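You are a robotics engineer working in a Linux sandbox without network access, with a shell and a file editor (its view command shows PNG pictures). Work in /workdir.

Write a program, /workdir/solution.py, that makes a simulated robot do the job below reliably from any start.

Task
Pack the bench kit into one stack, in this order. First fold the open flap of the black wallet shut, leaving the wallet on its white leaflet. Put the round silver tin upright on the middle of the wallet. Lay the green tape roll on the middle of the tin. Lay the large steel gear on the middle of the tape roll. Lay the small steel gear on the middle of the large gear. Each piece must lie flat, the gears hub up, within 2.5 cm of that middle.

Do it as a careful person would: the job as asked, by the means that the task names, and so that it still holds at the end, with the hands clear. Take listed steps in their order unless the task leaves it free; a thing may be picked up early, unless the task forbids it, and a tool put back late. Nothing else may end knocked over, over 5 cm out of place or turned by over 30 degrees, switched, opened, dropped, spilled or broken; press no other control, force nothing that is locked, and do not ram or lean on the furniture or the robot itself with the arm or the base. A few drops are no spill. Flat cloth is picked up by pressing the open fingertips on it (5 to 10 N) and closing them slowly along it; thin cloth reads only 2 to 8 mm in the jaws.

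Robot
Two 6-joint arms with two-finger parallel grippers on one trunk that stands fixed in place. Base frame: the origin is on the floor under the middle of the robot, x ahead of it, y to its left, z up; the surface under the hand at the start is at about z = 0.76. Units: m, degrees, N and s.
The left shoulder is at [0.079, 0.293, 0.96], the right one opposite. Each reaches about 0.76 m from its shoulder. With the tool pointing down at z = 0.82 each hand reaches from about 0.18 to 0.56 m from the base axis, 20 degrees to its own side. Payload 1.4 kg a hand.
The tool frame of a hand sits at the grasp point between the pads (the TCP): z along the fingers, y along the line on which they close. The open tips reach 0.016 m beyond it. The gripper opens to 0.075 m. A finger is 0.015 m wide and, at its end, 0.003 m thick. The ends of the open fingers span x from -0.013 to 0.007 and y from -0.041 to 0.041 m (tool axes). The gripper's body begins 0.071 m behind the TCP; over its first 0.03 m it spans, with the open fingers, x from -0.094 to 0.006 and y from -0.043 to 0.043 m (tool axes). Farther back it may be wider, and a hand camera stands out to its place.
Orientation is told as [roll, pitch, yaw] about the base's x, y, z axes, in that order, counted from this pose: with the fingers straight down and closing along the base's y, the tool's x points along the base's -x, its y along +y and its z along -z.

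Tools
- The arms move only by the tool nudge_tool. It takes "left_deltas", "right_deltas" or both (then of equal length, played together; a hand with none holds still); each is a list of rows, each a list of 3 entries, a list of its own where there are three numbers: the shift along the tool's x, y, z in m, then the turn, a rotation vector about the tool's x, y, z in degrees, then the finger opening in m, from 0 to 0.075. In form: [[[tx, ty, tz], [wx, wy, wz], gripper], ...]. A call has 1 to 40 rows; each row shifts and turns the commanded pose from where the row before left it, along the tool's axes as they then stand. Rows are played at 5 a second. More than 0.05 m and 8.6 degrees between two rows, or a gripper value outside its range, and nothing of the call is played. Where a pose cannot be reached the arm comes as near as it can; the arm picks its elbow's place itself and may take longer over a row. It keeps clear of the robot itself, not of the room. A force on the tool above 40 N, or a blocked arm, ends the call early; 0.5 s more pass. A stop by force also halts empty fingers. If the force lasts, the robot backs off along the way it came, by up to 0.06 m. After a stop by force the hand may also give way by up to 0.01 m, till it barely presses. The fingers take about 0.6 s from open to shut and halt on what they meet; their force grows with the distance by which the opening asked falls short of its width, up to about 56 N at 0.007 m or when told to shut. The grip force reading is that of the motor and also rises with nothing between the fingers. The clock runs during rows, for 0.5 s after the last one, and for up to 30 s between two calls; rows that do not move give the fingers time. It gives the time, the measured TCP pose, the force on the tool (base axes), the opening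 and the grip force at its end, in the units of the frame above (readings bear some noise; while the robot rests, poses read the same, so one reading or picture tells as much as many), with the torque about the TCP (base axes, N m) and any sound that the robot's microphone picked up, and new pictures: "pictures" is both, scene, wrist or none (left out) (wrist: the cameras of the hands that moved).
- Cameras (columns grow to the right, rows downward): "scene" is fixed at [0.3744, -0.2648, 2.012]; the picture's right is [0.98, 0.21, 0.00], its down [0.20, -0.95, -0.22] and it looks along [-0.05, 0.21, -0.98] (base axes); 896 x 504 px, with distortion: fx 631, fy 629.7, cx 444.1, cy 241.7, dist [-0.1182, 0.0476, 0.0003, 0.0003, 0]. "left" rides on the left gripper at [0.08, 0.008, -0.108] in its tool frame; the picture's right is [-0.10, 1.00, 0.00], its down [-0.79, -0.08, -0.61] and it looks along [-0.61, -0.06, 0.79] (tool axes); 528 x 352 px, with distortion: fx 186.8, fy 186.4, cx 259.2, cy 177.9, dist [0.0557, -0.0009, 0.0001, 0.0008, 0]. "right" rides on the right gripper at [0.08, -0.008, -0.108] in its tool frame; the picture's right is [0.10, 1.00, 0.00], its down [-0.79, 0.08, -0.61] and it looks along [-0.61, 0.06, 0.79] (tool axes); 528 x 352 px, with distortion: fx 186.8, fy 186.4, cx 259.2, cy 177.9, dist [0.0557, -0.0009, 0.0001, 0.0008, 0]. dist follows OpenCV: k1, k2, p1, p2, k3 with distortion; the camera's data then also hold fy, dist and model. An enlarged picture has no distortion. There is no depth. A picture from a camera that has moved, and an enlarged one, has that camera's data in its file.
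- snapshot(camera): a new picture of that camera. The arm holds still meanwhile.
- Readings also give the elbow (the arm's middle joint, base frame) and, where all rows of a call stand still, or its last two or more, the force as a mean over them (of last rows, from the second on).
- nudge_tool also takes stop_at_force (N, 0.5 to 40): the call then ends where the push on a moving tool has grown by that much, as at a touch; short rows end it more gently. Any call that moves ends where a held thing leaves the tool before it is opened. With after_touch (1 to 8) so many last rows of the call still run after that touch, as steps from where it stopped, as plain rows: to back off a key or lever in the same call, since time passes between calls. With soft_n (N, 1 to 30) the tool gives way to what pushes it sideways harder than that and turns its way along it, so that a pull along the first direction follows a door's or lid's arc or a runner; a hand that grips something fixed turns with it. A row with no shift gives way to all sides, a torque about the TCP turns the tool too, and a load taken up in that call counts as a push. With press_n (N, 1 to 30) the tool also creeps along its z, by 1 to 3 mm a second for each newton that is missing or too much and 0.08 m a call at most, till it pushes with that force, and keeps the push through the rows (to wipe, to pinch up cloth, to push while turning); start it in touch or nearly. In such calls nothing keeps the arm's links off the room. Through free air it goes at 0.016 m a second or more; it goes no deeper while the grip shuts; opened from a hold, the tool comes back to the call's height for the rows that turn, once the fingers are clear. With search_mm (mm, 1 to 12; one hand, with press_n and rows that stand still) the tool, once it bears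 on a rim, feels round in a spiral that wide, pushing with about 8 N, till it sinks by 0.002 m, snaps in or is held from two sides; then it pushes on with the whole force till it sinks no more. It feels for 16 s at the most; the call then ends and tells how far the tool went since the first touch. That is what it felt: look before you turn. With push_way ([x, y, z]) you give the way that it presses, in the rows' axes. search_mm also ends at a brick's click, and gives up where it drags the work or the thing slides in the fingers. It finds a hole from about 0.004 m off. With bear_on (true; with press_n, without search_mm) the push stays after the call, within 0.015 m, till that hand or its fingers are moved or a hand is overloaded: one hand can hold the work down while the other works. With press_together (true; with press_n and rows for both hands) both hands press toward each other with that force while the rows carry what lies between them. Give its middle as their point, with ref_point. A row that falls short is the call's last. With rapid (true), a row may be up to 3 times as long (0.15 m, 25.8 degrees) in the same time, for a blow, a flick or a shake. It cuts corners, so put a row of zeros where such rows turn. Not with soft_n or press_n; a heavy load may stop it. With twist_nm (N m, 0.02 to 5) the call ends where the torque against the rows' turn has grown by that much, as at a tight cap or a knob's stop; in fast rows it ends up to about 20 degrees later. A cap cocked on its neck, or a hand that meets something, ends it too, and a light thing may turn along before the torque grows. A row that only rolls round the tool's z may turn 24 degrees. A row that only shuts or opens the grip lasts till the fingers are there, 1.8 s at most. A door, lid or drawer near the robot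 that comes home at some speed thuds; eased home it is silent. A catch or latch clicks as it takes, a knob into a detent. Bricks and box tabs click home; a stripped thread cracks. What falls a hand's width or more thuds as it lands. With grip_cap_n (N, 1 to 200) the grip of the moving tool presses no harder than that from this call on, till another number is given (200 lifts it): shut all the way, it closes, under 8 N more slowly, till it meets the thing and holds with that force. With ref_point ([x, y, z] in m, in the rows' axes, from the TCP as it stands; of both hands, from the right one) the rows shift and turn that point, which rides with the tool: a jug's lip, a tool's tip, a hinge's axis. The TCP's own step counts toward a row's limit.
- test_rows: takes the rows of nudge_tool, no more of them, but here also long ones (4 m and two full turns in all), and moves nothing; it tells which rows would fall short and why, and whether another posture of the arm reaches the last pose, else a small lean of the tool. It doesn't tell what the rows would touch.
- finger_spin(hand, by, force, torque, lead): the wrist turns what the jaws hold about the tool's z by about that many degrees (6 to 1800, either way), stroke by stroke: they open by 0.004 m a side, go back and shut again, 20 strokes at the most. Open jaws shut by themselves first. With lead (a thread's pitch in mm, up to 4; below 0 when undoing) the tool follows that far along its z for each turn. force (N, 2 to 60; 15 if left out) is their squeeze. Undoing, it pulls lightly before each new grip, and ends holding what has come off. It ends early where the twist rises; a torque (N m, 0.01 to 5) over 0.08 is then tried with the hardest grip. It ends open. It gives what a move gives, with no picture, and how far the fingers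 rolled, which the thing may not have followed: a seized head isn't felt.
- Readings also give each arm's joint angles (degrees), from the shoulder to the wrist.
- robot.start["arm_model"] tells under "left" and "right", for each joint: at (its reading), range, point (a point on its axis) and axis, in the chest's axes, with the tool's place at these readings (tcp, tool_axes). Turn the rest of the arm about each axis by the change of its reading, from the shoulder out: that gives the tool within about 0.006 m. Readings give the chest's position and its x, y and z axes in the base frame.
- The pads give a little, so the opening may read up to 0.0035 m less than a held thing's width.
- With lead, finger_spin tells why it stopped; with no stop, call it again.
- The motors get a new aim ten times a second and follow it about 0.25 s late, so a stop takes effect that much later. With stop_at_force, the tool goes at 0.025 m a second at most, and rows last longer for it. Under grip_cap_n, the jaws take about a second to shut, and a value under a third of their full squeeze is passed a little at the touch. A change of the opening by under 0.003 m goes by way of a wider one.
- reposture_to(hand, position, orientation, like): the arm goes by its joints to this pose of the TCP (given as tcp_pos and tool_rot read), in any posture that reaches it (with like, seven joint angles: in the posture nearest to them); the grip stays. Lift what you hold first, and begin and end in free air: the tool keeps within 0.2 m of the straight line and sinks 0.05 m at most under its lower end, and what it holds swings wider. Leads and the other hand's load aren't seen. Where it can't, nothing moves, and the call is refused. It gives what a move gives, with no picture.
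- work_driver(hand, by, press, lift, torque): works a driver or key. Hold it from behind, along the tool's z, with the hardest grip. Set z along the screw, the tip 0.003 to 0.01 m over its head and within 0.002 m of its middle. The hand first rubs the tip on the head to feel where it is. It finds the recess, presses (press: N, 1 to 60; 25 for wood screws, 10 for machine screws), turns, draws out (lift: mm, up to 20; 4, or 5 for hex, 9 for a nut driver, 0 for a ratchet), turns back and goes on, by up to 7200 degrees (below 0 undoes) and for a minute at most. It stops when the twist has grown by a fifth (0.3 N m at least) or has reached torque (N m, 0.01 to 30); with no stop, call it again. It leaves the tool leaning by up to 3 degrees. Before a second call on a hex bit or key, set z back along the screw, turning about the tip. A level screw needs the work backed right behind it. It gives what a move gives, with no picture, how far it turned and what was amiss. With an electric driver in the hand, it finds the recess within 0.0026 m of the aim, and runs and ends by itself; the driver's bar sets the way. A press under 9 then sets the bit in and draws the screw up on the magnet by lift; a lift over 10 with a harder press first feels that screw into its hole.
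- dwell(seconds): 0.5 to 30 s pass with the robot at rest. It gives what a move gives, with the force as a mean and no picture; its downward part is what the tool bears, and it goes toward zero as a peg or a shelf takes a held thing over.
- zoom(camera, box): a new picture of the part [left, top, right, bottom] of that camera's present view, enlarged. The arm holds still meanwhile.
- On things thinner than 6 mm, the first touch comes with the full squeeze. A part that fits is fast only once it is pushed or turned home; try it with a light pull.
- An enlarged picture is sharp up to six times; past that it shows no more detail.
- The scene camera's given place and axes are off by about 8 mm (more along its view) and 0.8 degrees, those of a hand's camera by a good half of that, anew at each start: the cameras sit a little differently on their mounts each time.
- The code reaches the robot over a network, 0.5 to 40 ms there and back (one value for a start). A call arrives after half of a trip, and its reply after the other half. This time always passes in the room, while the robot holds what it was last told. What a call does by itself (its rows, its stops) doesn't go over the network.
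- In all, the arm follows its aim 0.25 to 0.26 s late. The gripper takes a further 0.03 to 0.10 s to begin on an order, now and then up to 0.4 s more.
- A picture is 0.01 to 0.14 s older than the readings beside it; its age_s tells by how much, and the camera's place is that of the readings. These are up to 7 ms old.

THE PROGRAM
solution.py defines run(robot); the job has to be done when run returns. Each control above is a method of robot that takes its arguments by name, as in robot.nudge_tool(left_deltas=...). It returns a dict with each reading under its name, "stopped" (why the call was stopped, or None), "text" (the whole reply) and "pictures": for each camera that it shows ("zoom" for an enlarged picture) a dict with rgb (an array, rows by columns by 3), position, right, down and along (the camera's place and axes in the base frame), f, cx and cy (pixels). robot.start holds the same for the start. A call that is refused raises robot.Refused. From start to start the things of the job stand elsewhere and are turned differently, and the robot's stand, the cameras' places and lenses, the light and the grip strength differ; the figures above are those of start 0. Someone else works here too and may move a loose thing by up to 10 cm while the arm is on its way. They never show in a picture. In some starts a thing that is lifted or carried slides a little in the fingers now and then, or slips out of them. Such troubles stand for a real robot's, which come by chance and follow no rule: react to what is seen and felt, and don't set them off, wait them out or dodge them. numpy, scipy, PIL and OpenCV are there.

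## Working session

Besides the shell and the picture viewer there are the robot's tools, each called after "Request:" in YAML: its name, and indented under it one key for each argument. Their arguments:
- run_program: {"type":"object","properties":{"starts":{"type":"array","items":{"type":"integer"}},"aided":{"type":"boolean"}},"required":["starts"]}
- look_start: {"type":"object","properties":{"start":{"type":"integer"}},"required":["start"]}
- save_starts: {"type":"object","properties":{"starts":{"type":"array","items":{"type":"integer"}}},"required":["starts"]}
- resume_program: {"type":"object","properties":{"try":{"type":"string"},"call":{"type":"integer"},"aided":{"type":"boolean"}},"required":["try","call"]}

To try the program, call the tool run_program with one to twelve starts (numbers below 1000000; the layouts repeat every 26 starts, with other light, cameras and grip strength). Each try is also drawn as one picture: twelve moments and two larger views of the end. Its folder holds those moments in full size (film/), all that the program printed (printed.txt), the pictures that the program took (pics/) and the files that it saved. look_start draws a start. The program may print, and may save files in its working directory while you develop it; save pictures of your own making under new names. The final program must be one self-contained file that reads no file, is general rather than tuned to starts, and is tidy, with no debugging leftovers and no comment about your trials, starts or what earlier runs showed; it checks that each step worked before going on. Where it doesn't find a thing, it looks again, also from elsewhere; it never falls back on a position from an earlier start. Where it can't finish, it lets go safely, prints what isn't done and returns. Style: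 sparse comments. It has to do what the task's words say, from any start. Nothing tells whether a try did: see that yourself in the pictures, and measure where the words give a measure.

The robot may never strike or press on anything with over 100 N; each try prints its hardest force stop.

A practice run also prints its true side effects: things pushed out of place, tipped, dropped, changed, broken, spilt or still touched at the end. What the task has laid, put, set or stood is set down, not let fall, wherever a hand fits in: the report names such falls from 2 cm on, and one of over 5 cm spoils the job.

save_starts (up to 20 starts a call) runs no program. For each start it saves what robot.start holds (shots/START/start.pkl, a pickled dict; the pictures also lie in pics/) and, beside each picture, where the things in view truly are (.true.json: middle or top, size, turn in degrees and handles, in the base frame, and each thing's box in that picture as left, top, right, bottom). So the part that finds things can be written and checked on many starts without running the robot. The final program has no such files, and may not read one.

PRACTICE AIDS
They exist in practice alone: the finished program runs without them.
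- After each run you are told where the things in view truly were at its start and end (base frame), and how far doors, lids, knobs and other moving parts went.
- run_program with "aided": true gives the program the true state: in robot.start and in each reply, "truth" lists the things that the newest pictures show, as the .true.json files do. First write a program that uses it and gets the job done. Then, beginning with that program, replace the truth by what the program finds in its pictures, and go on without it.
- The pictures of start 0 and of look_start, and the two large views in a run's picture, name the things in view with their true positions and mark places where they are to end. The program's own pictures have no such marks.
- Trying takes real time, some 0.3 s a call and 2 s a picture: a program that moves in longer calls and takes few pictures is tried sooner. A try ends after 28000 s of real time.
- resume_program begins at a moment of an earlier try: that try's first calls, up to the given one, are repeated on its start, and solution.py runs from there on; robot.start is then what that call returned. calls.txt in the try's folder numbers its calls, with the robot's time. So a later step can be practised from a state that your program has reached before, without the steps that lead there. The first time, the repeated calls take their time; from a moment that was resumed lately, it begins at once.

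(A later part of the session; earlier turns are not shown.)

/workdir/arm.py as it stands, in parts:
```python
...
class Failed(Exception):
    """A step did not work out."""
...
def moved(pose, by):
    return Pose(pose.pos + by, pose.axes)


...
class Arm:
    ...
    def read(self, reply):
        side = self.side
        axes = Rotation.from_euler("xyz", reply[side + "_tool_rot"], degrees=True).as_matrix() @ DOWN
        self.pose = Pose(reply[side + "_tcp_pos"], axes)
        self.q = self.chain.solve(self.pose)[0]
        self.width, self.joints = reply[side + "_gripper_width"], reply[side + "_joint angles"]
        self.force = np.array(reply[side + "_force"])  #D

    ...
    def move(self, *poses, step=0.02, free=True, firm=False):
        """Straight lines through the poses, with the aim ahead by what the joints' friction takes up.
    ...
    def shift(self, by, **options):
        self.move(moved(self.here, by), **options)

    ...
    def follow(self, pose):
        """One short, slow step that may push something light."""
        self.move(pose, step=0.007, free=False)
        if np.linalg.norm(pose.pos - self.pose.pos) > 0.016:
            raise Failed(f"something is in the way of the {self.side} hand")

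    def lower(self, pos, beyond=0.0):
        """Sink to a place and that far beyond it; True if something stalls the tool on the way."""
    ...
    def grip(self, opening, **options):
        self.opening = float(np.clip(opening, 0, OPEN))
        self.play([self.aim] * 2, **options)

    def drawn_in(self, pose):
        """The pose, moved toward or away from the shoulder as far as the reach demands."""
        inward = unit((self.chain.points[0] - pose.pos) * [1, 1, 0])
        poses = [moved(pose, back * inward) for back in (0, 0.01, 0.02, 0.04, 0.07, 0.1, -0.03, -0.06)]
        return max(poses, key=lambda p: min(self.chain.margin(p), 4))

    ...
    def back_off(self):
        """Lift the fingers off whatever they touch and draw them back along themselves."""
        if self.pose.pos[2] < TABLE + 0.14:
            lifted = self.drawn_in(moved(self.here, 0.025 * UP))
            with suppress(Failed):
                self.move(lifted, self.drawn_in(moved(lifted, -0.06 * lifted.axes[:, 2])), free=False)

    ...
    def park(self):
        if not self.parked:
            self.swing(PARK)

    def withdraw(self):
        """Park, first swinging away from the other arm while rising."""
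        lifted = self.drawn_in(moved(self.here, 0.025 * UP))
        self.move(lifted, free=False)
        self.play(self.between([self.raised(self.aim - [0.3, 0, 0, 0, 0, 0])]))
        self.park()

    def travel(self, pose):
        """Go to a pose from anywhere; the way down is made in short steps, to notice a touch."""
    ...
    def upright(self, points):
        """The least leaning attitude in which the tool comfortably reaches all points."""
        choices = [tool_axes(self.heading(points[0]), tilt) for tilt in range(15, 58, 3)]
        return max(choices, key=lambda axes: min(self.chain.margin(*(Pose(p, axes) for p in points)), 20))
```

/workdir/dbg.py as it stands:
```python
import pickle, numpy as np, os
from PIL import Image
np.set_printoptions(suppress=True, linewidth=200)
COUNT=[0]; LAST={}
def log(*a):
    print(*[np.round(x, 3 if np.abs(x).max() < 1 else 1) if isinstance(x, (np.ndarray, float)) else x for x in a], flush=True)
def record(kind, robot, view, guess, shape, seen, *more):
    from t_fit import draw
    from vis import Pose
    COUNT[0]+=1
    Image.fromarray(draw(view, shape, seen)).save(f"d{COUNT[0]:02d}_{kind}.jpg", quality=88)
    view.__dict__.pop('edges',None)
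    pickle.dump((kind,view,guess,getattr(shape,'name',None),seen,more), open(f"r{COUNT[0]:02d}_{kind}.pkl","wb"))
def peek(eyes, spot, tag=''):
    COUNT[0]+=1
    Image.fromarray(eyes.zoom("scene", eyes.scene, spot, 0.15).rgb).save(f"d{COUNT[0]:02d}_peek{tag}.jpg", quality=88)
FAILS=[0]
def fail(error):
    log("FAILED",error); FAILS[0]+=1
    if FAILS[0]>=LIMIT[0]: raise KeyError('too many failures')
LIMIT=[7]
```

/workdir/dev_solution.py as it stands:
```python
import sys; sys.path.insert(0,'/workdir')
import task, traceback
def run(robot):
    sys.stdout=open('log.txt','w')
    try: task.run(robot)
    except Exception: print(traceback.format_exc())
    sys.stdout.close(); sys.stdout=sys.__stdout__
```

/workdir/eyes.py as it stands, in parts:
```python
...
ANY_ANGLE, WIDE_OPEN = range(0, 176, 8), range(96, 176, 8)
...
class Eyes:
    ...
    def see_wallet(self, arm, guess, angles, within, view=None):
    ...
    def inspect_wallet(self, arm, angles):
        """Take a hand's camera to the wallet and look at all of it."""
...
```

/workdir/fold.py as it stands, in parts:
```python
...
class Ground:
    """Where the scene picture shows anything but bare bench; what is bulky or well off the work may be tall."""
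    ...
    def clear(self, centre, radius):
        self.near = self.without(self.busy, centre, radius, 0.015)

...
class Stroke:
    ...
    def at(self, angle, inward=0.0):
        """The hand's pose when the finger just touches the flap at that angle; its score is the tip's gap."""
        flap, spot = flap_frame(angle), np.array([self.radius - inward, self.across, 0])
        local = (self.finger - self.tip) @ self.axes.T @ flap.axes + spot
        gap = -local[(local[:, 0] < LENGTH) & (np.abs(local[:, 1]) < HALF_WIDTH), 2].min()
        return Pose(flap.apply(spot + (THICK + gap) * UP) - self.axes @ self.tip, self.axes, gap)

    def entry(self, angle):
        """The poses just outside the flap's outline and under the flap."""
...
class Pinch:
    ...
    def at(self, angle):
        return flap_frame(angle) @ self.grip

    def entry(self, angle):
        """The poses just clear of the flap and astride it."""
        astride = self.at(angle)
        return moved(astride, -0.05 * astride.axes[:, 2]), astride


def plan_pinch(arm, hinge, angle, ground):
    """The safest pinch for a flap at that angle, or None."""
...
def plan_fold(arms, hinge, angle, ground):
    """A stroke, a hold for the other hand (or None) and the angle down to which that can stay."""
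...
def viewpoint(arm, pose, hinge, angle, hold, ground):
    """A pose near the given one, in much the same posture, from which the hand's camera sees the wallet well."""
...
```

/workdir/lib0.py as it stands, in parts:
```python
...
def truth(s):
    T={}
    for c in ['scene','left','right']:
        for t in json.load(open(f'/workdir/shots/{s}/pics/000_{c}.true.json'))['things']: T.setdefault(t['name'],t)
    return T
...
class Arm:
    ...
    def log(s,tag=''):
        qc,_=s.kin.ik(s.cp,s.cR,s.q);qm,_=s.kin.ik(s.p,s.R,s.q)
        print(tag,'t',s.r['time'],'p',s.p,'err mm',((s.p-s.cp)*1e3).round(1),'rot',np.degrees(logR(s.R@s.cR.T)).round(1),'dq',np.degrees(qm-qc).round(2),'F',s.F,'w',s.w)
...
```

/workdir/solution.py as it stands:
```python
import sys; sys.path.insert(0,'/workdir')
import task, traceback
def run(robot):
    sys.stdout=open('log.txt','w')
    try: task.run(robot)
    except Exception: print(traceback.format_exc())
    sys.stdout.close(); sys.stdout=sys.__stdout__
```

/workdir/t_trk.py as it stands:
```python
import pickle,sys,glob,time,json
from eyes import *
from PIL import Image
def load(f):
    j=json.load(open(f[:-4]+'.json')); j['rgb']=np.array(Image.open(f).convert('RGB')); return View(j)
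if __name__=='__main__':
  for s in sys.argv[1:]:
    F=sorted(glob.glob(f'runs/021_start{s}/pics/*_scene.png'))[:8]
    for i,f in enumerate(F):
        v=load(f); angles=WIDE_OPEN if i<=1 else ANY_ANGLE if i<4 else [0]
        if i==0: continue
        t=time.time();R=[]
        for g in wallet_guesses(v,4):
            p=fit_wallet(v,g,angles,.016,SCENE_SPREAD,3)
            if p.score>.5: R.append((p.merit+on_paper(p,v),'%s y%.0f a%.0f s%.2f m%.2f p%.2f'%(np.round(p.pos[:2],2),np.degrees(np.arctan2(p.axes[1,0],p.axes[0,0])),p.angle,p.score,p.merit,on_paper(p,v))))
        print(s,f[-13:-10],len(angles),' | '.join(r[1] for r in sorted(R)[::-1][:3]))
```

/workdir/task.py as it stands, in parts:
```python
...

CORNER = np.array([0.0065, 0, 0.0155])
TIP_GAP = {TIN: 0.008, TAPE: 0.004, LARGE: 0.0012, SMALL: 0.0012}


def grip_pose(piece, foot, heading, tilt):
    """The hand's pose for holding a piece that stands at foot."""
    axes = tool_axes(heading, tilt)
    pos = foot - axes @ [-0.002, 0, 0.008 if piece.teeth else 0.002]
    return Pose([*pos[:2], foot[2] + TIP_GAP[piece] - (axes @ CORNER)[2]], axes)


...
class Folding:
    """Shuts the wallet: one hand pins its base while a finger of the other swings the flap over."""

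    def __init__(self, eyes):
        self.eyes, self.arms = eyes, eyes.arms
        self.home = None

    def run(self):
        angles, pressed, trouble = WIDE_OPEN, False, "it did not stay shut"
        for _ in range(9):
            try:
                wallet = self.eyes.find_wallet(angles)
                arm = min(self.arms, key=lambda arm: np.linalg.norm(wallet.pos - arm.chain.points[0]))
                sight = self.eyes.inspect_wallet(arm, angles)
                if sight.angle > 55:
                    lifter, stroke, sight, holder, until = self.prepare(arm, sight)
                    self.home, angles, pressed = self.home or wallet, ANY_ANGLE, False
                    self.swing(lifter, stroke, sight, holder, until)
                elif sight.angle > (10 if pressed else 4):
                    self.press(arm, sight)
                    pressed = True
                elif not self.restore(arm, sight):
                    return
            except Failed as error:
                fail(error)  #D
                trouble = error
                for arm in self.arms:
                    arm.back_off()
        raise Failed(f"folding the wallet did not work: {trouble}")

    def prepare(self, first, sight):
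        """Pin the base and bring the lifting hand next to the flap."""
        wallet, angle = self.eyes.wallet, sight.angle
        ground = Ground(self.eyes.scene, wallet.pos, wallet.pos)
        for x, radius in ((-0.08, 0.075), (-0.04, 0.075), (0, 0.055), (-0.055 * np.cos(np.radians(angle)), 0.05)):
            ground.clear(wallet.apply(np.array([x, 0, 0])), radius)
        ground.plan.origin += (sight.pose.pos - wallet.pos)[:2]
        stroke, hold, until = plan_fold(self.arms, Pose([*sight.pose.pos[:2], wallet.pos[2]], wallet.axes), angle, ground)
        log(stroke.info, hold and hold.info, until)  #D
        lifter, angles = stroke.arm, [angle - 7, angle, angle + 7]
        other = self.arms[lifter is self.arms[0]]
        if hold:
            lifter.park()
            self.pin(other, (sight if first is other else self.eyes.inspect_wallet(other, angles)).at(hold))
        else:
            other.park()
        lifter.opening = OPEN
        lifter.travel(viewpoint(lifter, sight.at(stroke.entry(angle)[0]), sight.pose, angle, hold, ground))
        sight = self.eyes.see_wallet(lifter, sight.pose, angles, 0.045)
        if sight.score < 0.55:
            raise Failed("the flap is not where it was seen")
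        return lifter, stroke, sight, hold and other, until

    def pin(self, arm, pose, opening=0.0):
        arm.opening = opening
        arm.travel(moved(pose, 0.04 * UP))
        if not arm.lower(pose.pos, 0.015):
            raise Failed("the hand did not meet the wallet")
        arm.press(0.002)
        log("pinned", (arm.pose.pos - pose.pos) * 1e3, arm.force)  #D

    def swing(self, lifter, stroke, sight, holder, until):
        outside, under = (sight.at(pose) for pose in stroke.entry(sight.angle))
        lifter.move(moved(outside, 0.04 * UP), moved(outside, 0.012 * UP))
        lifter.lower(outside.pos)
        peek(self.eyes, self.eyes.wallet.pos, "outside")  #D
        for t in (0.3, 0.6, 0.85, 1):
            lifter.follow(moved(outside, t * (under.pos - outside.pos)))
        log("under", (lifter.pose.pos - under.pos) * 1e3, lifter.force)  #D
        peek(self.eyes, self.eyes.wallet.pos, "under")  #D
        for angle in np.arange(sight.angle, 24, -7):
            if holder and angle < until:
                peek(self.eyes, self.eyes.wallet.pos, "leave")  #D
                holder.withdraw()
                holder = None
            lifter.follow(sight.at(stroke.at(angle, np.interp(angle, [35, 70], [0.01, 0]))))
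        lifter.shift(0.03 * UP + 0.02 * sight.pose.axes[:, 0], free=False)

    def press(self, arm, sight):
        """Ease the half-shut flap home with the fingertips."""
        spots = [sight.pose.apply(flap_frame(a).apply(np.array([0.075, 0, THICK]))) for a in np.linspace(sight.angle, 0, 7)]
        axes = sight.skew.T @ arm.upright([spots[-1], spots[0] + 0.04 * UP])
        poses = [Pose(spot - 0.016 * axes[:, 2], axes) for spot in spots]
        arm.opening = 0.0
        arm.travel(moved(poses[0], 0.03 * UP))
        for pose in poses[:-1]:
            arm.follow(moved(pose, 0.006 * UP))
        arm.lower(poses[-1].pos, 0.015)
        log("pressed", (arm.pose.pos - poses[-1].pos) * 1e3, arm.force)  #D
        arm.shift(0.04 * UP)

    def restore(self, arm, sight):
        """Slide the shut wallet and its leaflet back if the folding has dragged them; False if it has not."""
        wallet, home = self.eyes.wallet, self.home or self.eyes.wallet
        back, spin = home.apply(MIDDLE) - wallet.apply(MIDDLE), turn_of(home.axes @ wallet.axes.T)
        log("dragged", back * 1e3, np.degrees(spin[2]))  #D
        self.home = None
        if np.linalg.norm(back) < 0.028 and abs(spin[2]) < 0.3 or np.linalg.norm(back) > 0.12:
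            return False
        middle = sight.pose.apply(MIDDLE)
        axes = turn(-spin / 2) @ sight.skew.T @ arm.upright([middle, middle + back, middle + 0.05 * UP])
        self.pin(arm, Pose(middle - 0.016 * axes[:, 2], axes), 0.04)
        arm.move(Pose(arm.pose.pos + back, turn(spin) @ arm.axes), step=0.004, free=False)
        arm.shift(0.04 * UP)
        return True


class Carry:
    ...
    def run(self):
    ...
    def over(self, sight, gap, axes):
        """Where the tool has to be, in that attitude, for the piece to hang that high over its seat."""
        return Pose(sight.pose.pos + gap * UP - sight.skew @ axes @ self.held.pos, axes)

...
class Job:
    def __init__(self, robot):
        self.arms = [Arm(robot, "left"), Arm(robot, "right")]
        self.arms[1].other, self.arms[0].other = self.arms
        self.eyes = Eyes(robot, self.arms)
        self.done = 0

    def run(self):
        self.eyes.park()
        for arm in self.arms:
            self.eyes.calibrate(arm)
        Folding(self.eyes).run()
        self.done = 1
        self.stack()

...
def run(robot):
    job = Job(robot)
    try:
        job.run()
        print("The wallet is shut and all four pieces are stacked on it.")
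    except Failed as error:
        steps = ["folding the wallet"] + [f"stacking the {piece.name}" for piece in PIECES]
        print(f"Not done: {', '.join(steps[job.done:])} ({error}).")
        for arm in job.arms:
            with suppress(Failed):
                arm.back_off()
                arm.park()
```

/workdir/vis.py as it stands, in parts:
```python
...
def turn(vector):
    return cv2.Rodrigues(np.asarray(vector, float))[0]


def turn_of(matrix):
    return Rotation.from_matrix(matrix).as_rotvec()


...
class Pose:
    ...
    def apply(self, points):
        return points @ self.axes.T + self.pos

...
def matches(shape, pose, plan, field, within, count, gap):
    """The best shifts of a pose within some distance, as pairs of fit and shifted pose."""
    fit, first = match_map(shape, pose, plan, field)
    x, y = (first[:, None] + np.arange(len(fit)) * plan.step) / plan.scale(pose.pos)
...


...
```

```bash
cd /workdir && python3 - <<'E'
s=open('task.py').read()
def rep(a,b,cnt=1):
    global s
    assert a in s,a
    s=s.replace(a,b,cnt)
rep('''    """Shuts the wallet: one hand pins its base while a finger of the other swings the flap over."""
''','''    """Shuts the wallet: one hand pins its base while a finger of the other swings the flap over.

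    A steep flap pushes an unpinned wallet along, so a hand on its own takes it the rest of the way in a pinch.
    """
''')
rep('''                    lifter, stroke, sight, holder, until = self.prepare(arm, sight)
                    self.home, angles, pressed = self.home or wallet, ANY_ANGLE, False
                    self.swing(lifter, stroke, sight, holder, until)
''','''                    self.home, angles, pressed = self.home or wallet, ANY_ANGLE, False
                    self.fold(arm, sight)
''')
a=s.index("    def prepare(self, first, sight):")
b=s.index("    def pin(self")
s=s[:a]+'''    def fold(self, first, sight):
        wallet, angle = self.eyes.wallet, sight.angle
        hinge = Pose([*sight.pose.pos[:2], wallet.pos[2]], wallet.axes)
        ground = Ground(self.eyes.scene, wallet.pos, wallet.pos)
        for x, radius in ((-0.08, 0.075), (-0.04, 0.075), (0, 0.055), (-0.055 * np.cos(np.radians(angle)), 0.05)):
            ground.clear(wallet.apply(np.array([x, 0, 0])), radius)
        ground.plan.origin += (hinge.pos - wallet.pos)[:2]
        pinch = angle < STEEP + 15 and plan_pinch(first, hinge, angle, ground)
        if pinch:
            log("PINCH", pinch.info)  #D
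            self.turn_over(pinch, self.come_near(pinch, sight, None, ground))
            return
        stroke, hold, until = plan_fold(self.arms, hinge, angle, ground)
        log(stroke.info, hold and hold.info, until)  #D
        other, last = stroke.arm.other, 25
        if hold:
            stroke.arm.park()
            self.pin(other, (sight if first is other else self.eyes.inspect_wallet(other, around(angle))).at(hold))
        else:
            other.park()
            if angle > STEEP + 7 and plan_pinch(first, hinge, STEEP + 5, ground):
                last = STEEP
        self.swing(stroke, self.come_near(stroke, sight, hold, ground), last, hold and until)

    def come_near(self, plan, sight, hold, ground):
        """Sight the wallet anew in the posture of the work, because the arm's errors change with it."""
        arm, angle = plan.arm, sight.angle
        arm.opening = OPEN
        arm.travel(viewpoint(arm, sight.at(plan.entry(angle)[0]), sight.pose, angle, hold, ground))
        sight = self.eyes.see_wallet(arm, sight.pose, around(angle), 0.045)
        if sight.score < 0.55:
            raise Failed("the flap is not where it was seen")
        return sight

'''+s[b:]
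a=s.index("    def swing(self, lifter")
b=s.index("    def press(self, arm, sight)")
s=s[:a]+'''    def swing(self, stroke, sight, last, pinned_until):
        arm = stroke.arm
        outside, under = (sight.at(pose) for pose in stroke.entry(sight.angle))
        arm.move(moved(outside, 0.04 * UP), moved(outside, 0.012 * UP))
        arm.lower(outside.pos)
        peek(self.eyes, self.eyes.wallet.pos, "outside")  #D
        for t in (0.3, 0.6, 0.85, 1):
            arm.follow(moved(outside, t * (under.pos - outside.pos)))
        log("under", (arm.pose.pos - under.pos) * 1e3, arm.force)  #D
        peek(self.eyes, self.eyes.wallet.pos, "under")  #D
        for angle in np.linspace(sight.angle, last, 2 + int((sight.angle - last) / 7.5)):
            if pinned_until and angle < pinned_until:
                peek(self.eyes, self.eyes.wallet.pos, "leave")  #D
                arm.other.withdraw()
                pinned_until = None
            arm.follow(sight.at(stroke.at(angle, np.interp(angle, [35, 70], [0.01, 0]))))
        arm.shift(0.03 * UP + 0.02 * sight.pose.axes[:, 0], free=False)
        arm.back_off()

    def turn_over(self, pinch, sight):
        arm = pinch.arm
        outside, astride = (sight.at(pose) for pose in pinch.entry(sight.angle))
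        arm.move(arm.drawn_in(moved(outside, 0.03 * UP)), outside)
        arm.follow(astride)
        peek(self.eyes, self.eyes.wallet.pos, "astride")  #D
        try:
            arm.grip(0, grip_cap_n=10)
            log("pinched", arm.width * 1e3, (arm.pose.pos - astride.pos) * 1e3)  #D
            if arm.width < 0.003:
                raise Failed("the fingers missed the flap")
            for angle in np.linspace(sight.angle, pinch.until, 8)[1:]:
                arm.follow(sight.at(pinch.at(angle)))
                peek(self.eyes, self.eyes.wallet.pos, "turn")  #D
        finally:
            arm.grip(0.045)
            arm.shift(-0.05 * arm.axes[:, 2], free=False)

'''+s[b:]
rep("CORNER = np.array([0.0065, 0, 0.0155])\n","STEEP = 112\nCORNER = np.array([0.0065, 0, 0.0155])\n")
rep('''def grip_pose(''','''def around(angle):
    return [angle - 7, angle, angle + 7]


def grip_pose(''')
rep('''        arm.move(Pose(arm.pose.pos + back, turn(spin) @ arm.axes), step=0.004, free=False)
''','''        arm.shift(-0.006 * UP, free=False)
        arm.move(Pose(arm.pose.pos + back - 0.006 * UP, turn(spin) @ arm.axes), step=0.004, free=False)
''') if False else None
open('task.py','w').write(s)
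E
grep -n "def restore" -A16 task.py; python3 t_view.py 6 2>&1 | tail -3
```

```text
192:    def restore(self, arm, sight):
193-        """Slide the shut wallet and its leaflet back if the folding has dragged them; False if it has not."""
194-        wallet, home = self.eyes.wallet, self.home or self.eyes.wallet
195-        back, spin = home.apply(MIDDLE) - wallet.apply(MIDDLE), turn_of(home.axes @ wallet.axes.T)
196-        log("dragged", back * 1e3, np.degrees(spin[2]))  #D
197-        self.home = None
198-        if np.linalg.norm(back) < 0.028 and abs(spin[2]) < 0.3 or np.linalg.norm(back) > 0.12:
199-            return False
200-        middle = sight.pose.apply(MIDDLE)
201-        axes = turn(-spin / 2) @ sight.skew.T @ arm.upright([middle, middle + back, middle + 0.05 * UP])
202-        self.pin(arm, Pose(middle - 0.016 * axes[:, 2], axes), 0.04)
203-        arm.move(Pose(arm.pose.pos + back, turn(spin) @ arm.axes), step=0.004, free=False)
204-        arm.shift(0.04 * UP)
205-        return True
206-
207-
208-class Carry:
6 g left -60 46 57 -0.031 0.64 46 32 30 27.8 None 150.0 viewpoint 4.16 [-151.   14.  114.] [-10.   6.   0.]
      gaps stroke [506 398] view [614 538] hold None 3.0
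```

```bash
cd /workdir && python3 - <<'E'
s=open('task.py').read()
def rep(a,b,cnt=1):
    global s
    assert a in s,a
    s=s.replace(a,b,cnt)
a=s.index("    def restore(self")
b=s.index("class Carry")
s=s[:a]+'''    def strayed(self):
        """The shift and the turn that would take the wallet back to where it lay before the folding."""
        wallet, home = self.eyes.wallet, self.home or self.eyes.wallet
        return home.apply(MIDDLE) - wallet.apply(MIDDLE), turn_of(home.axes @ wallet.axes.T)

    def restore(self, arm, sight):
        """Slide the shut wallet and its leaflet back if the folding has dragged them; False if it has not."""
        back, spin = self.strayed()
        log("dragged", back * 1e3, np.degrees(spin[2]))  #D
        if np.linalg.norm(back) < 0.028 and abs(spin[2]) < 0.3 or self.restored == 2:
            return False
        self.restored += 1
        middle = sight.pose.apply(MIDDLE)
        axes = turn(-spin / 2) @ sight.skew.T @ arm.upright([middle, middle + back, middle + 0.05 * UP])
        self.pin(arm, Pose(middle - 0.016 * axes[:, 2], axes), 0.04)
        peek(self.eyes, self.eyes.wallet.pos, "restore")  #D
        arm.move(Pose(arm.pose.pos + back - 0.006 * UP, turn(spin) @ arm.axes), step=0.004, free=False)
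        peek(self.eyes, self.eyes.wallet.pos, "restored")  #D
        arm.shift(0.04 * UP)
        return True


'''+s[b:]
rep("        self.home = None\n","        self.home, self.restored = None, 0\n")
rep("for _ in range(9):","for _ in range(11):")
rep('''                    self.home, angles, pressed = self.home or wallet, ANY_ANGLE, False
''','''                    self.home, angles, pressed = self.home or wallet, ANY_ANGLE, False
                    self.home = tamper(self.home)  #D
''')
rep('''        self.done = 0

''','''        self.folding, self.done = Folding(self.eyes), 0

''')
rep("        Folding(self.eyes).run()\n","        self.folding.run()\n")
rep('''        print("The wallet is shut and all four pieces are stacked on it.")
''','''        print("The wallet is shut and all four pieces are stacked on it.")
        slid = np.linalg.norm(job.folding.strayed()[0])
        if slid > 0.045:
            print(f"Not done: keeping the wallet in its place on the leaflet (it has slid {100 * slid:.0f} cm).")
''')
open('task.py','w').write(s)
E
cat >> dbg.py <<'E'
def tamper(home):
    from vis import Pose, turn, UP
    for spot,by,spin in TAMPER:
        if not hasattr(home,'tampered') and np.linalg.norm(home.pos[:2]-spot)<0.035:
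            home=Pose(home.pos+by,turn(np.radians(spin)*UP)@home.axes); home.tampered=1; log("TAMPERED",np.array(by))
    return home
TAMPER=[]
E
python3 - <<'E'
import sys; sys.path.insert(0,'/workdir')
from lib0 import truth
for n in range(26):
    T=truth(n)
    if 'wallet flap' in T: print(n,T['wallet flap']['pivot'][:2],T['wallet']['yaw'],end=' | ')
E
```

```text
0 [0.55, 0.03] 85.0 | 1 [0.667, -0.038] -82.0 | 2 [0.538, -0.058] -59.0 | 3 [0.616, -0.089] -78.0 | 4 [0.391, -0.074] 144.0 | 5 [0.634, -0.1] -23.0 | 6 [0.457, 0.494] 69.0 | 7 [0.622, 0.021] 62.0 | 8 [0.486, -0.142] -81.0 | 9 [0.644, -0.127] -71.0 | 10 [0.49, -0.051] -168.0 | 11 [0.557, 0.093] 66.0 | 12 [0.515, -0.027] -43.0 | 13 [0.547, 0.024] 92.0 | 14 [0.582, -0.058] 40.0 | 15 [0.616, 0.048] 76.0 | 16 [0.593, -0.015] -58.0 | 17 [0.655, 0.08] 0.0 | 18 [0.574, -0.05] -89.0 | 19 [0.643, 0.081] 13.0 | 20 [0.659, 0.018] -23.0 | 21 [0.649, -0.057] 27.0 | 22 [0.485, -0.094] -78.0 | 23 [0.566, -0.002] 11.0 | 24 [0.552, -0.011] 141.0 | 25 [0.586, -0.005] -107.0 | 
```

```bash
cd /workdir && sed -i 's/^TAMPER=\[\]/TAMPER=[([0.486,-0.142],[-0.035,0,0],0),([0.391,-0.074],[0,0.04,0],12)]/' dbg.py && cp dev_solution.py solution.py && python3 -c "import task" && python3 build.py
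```

```text
1847 lines
```

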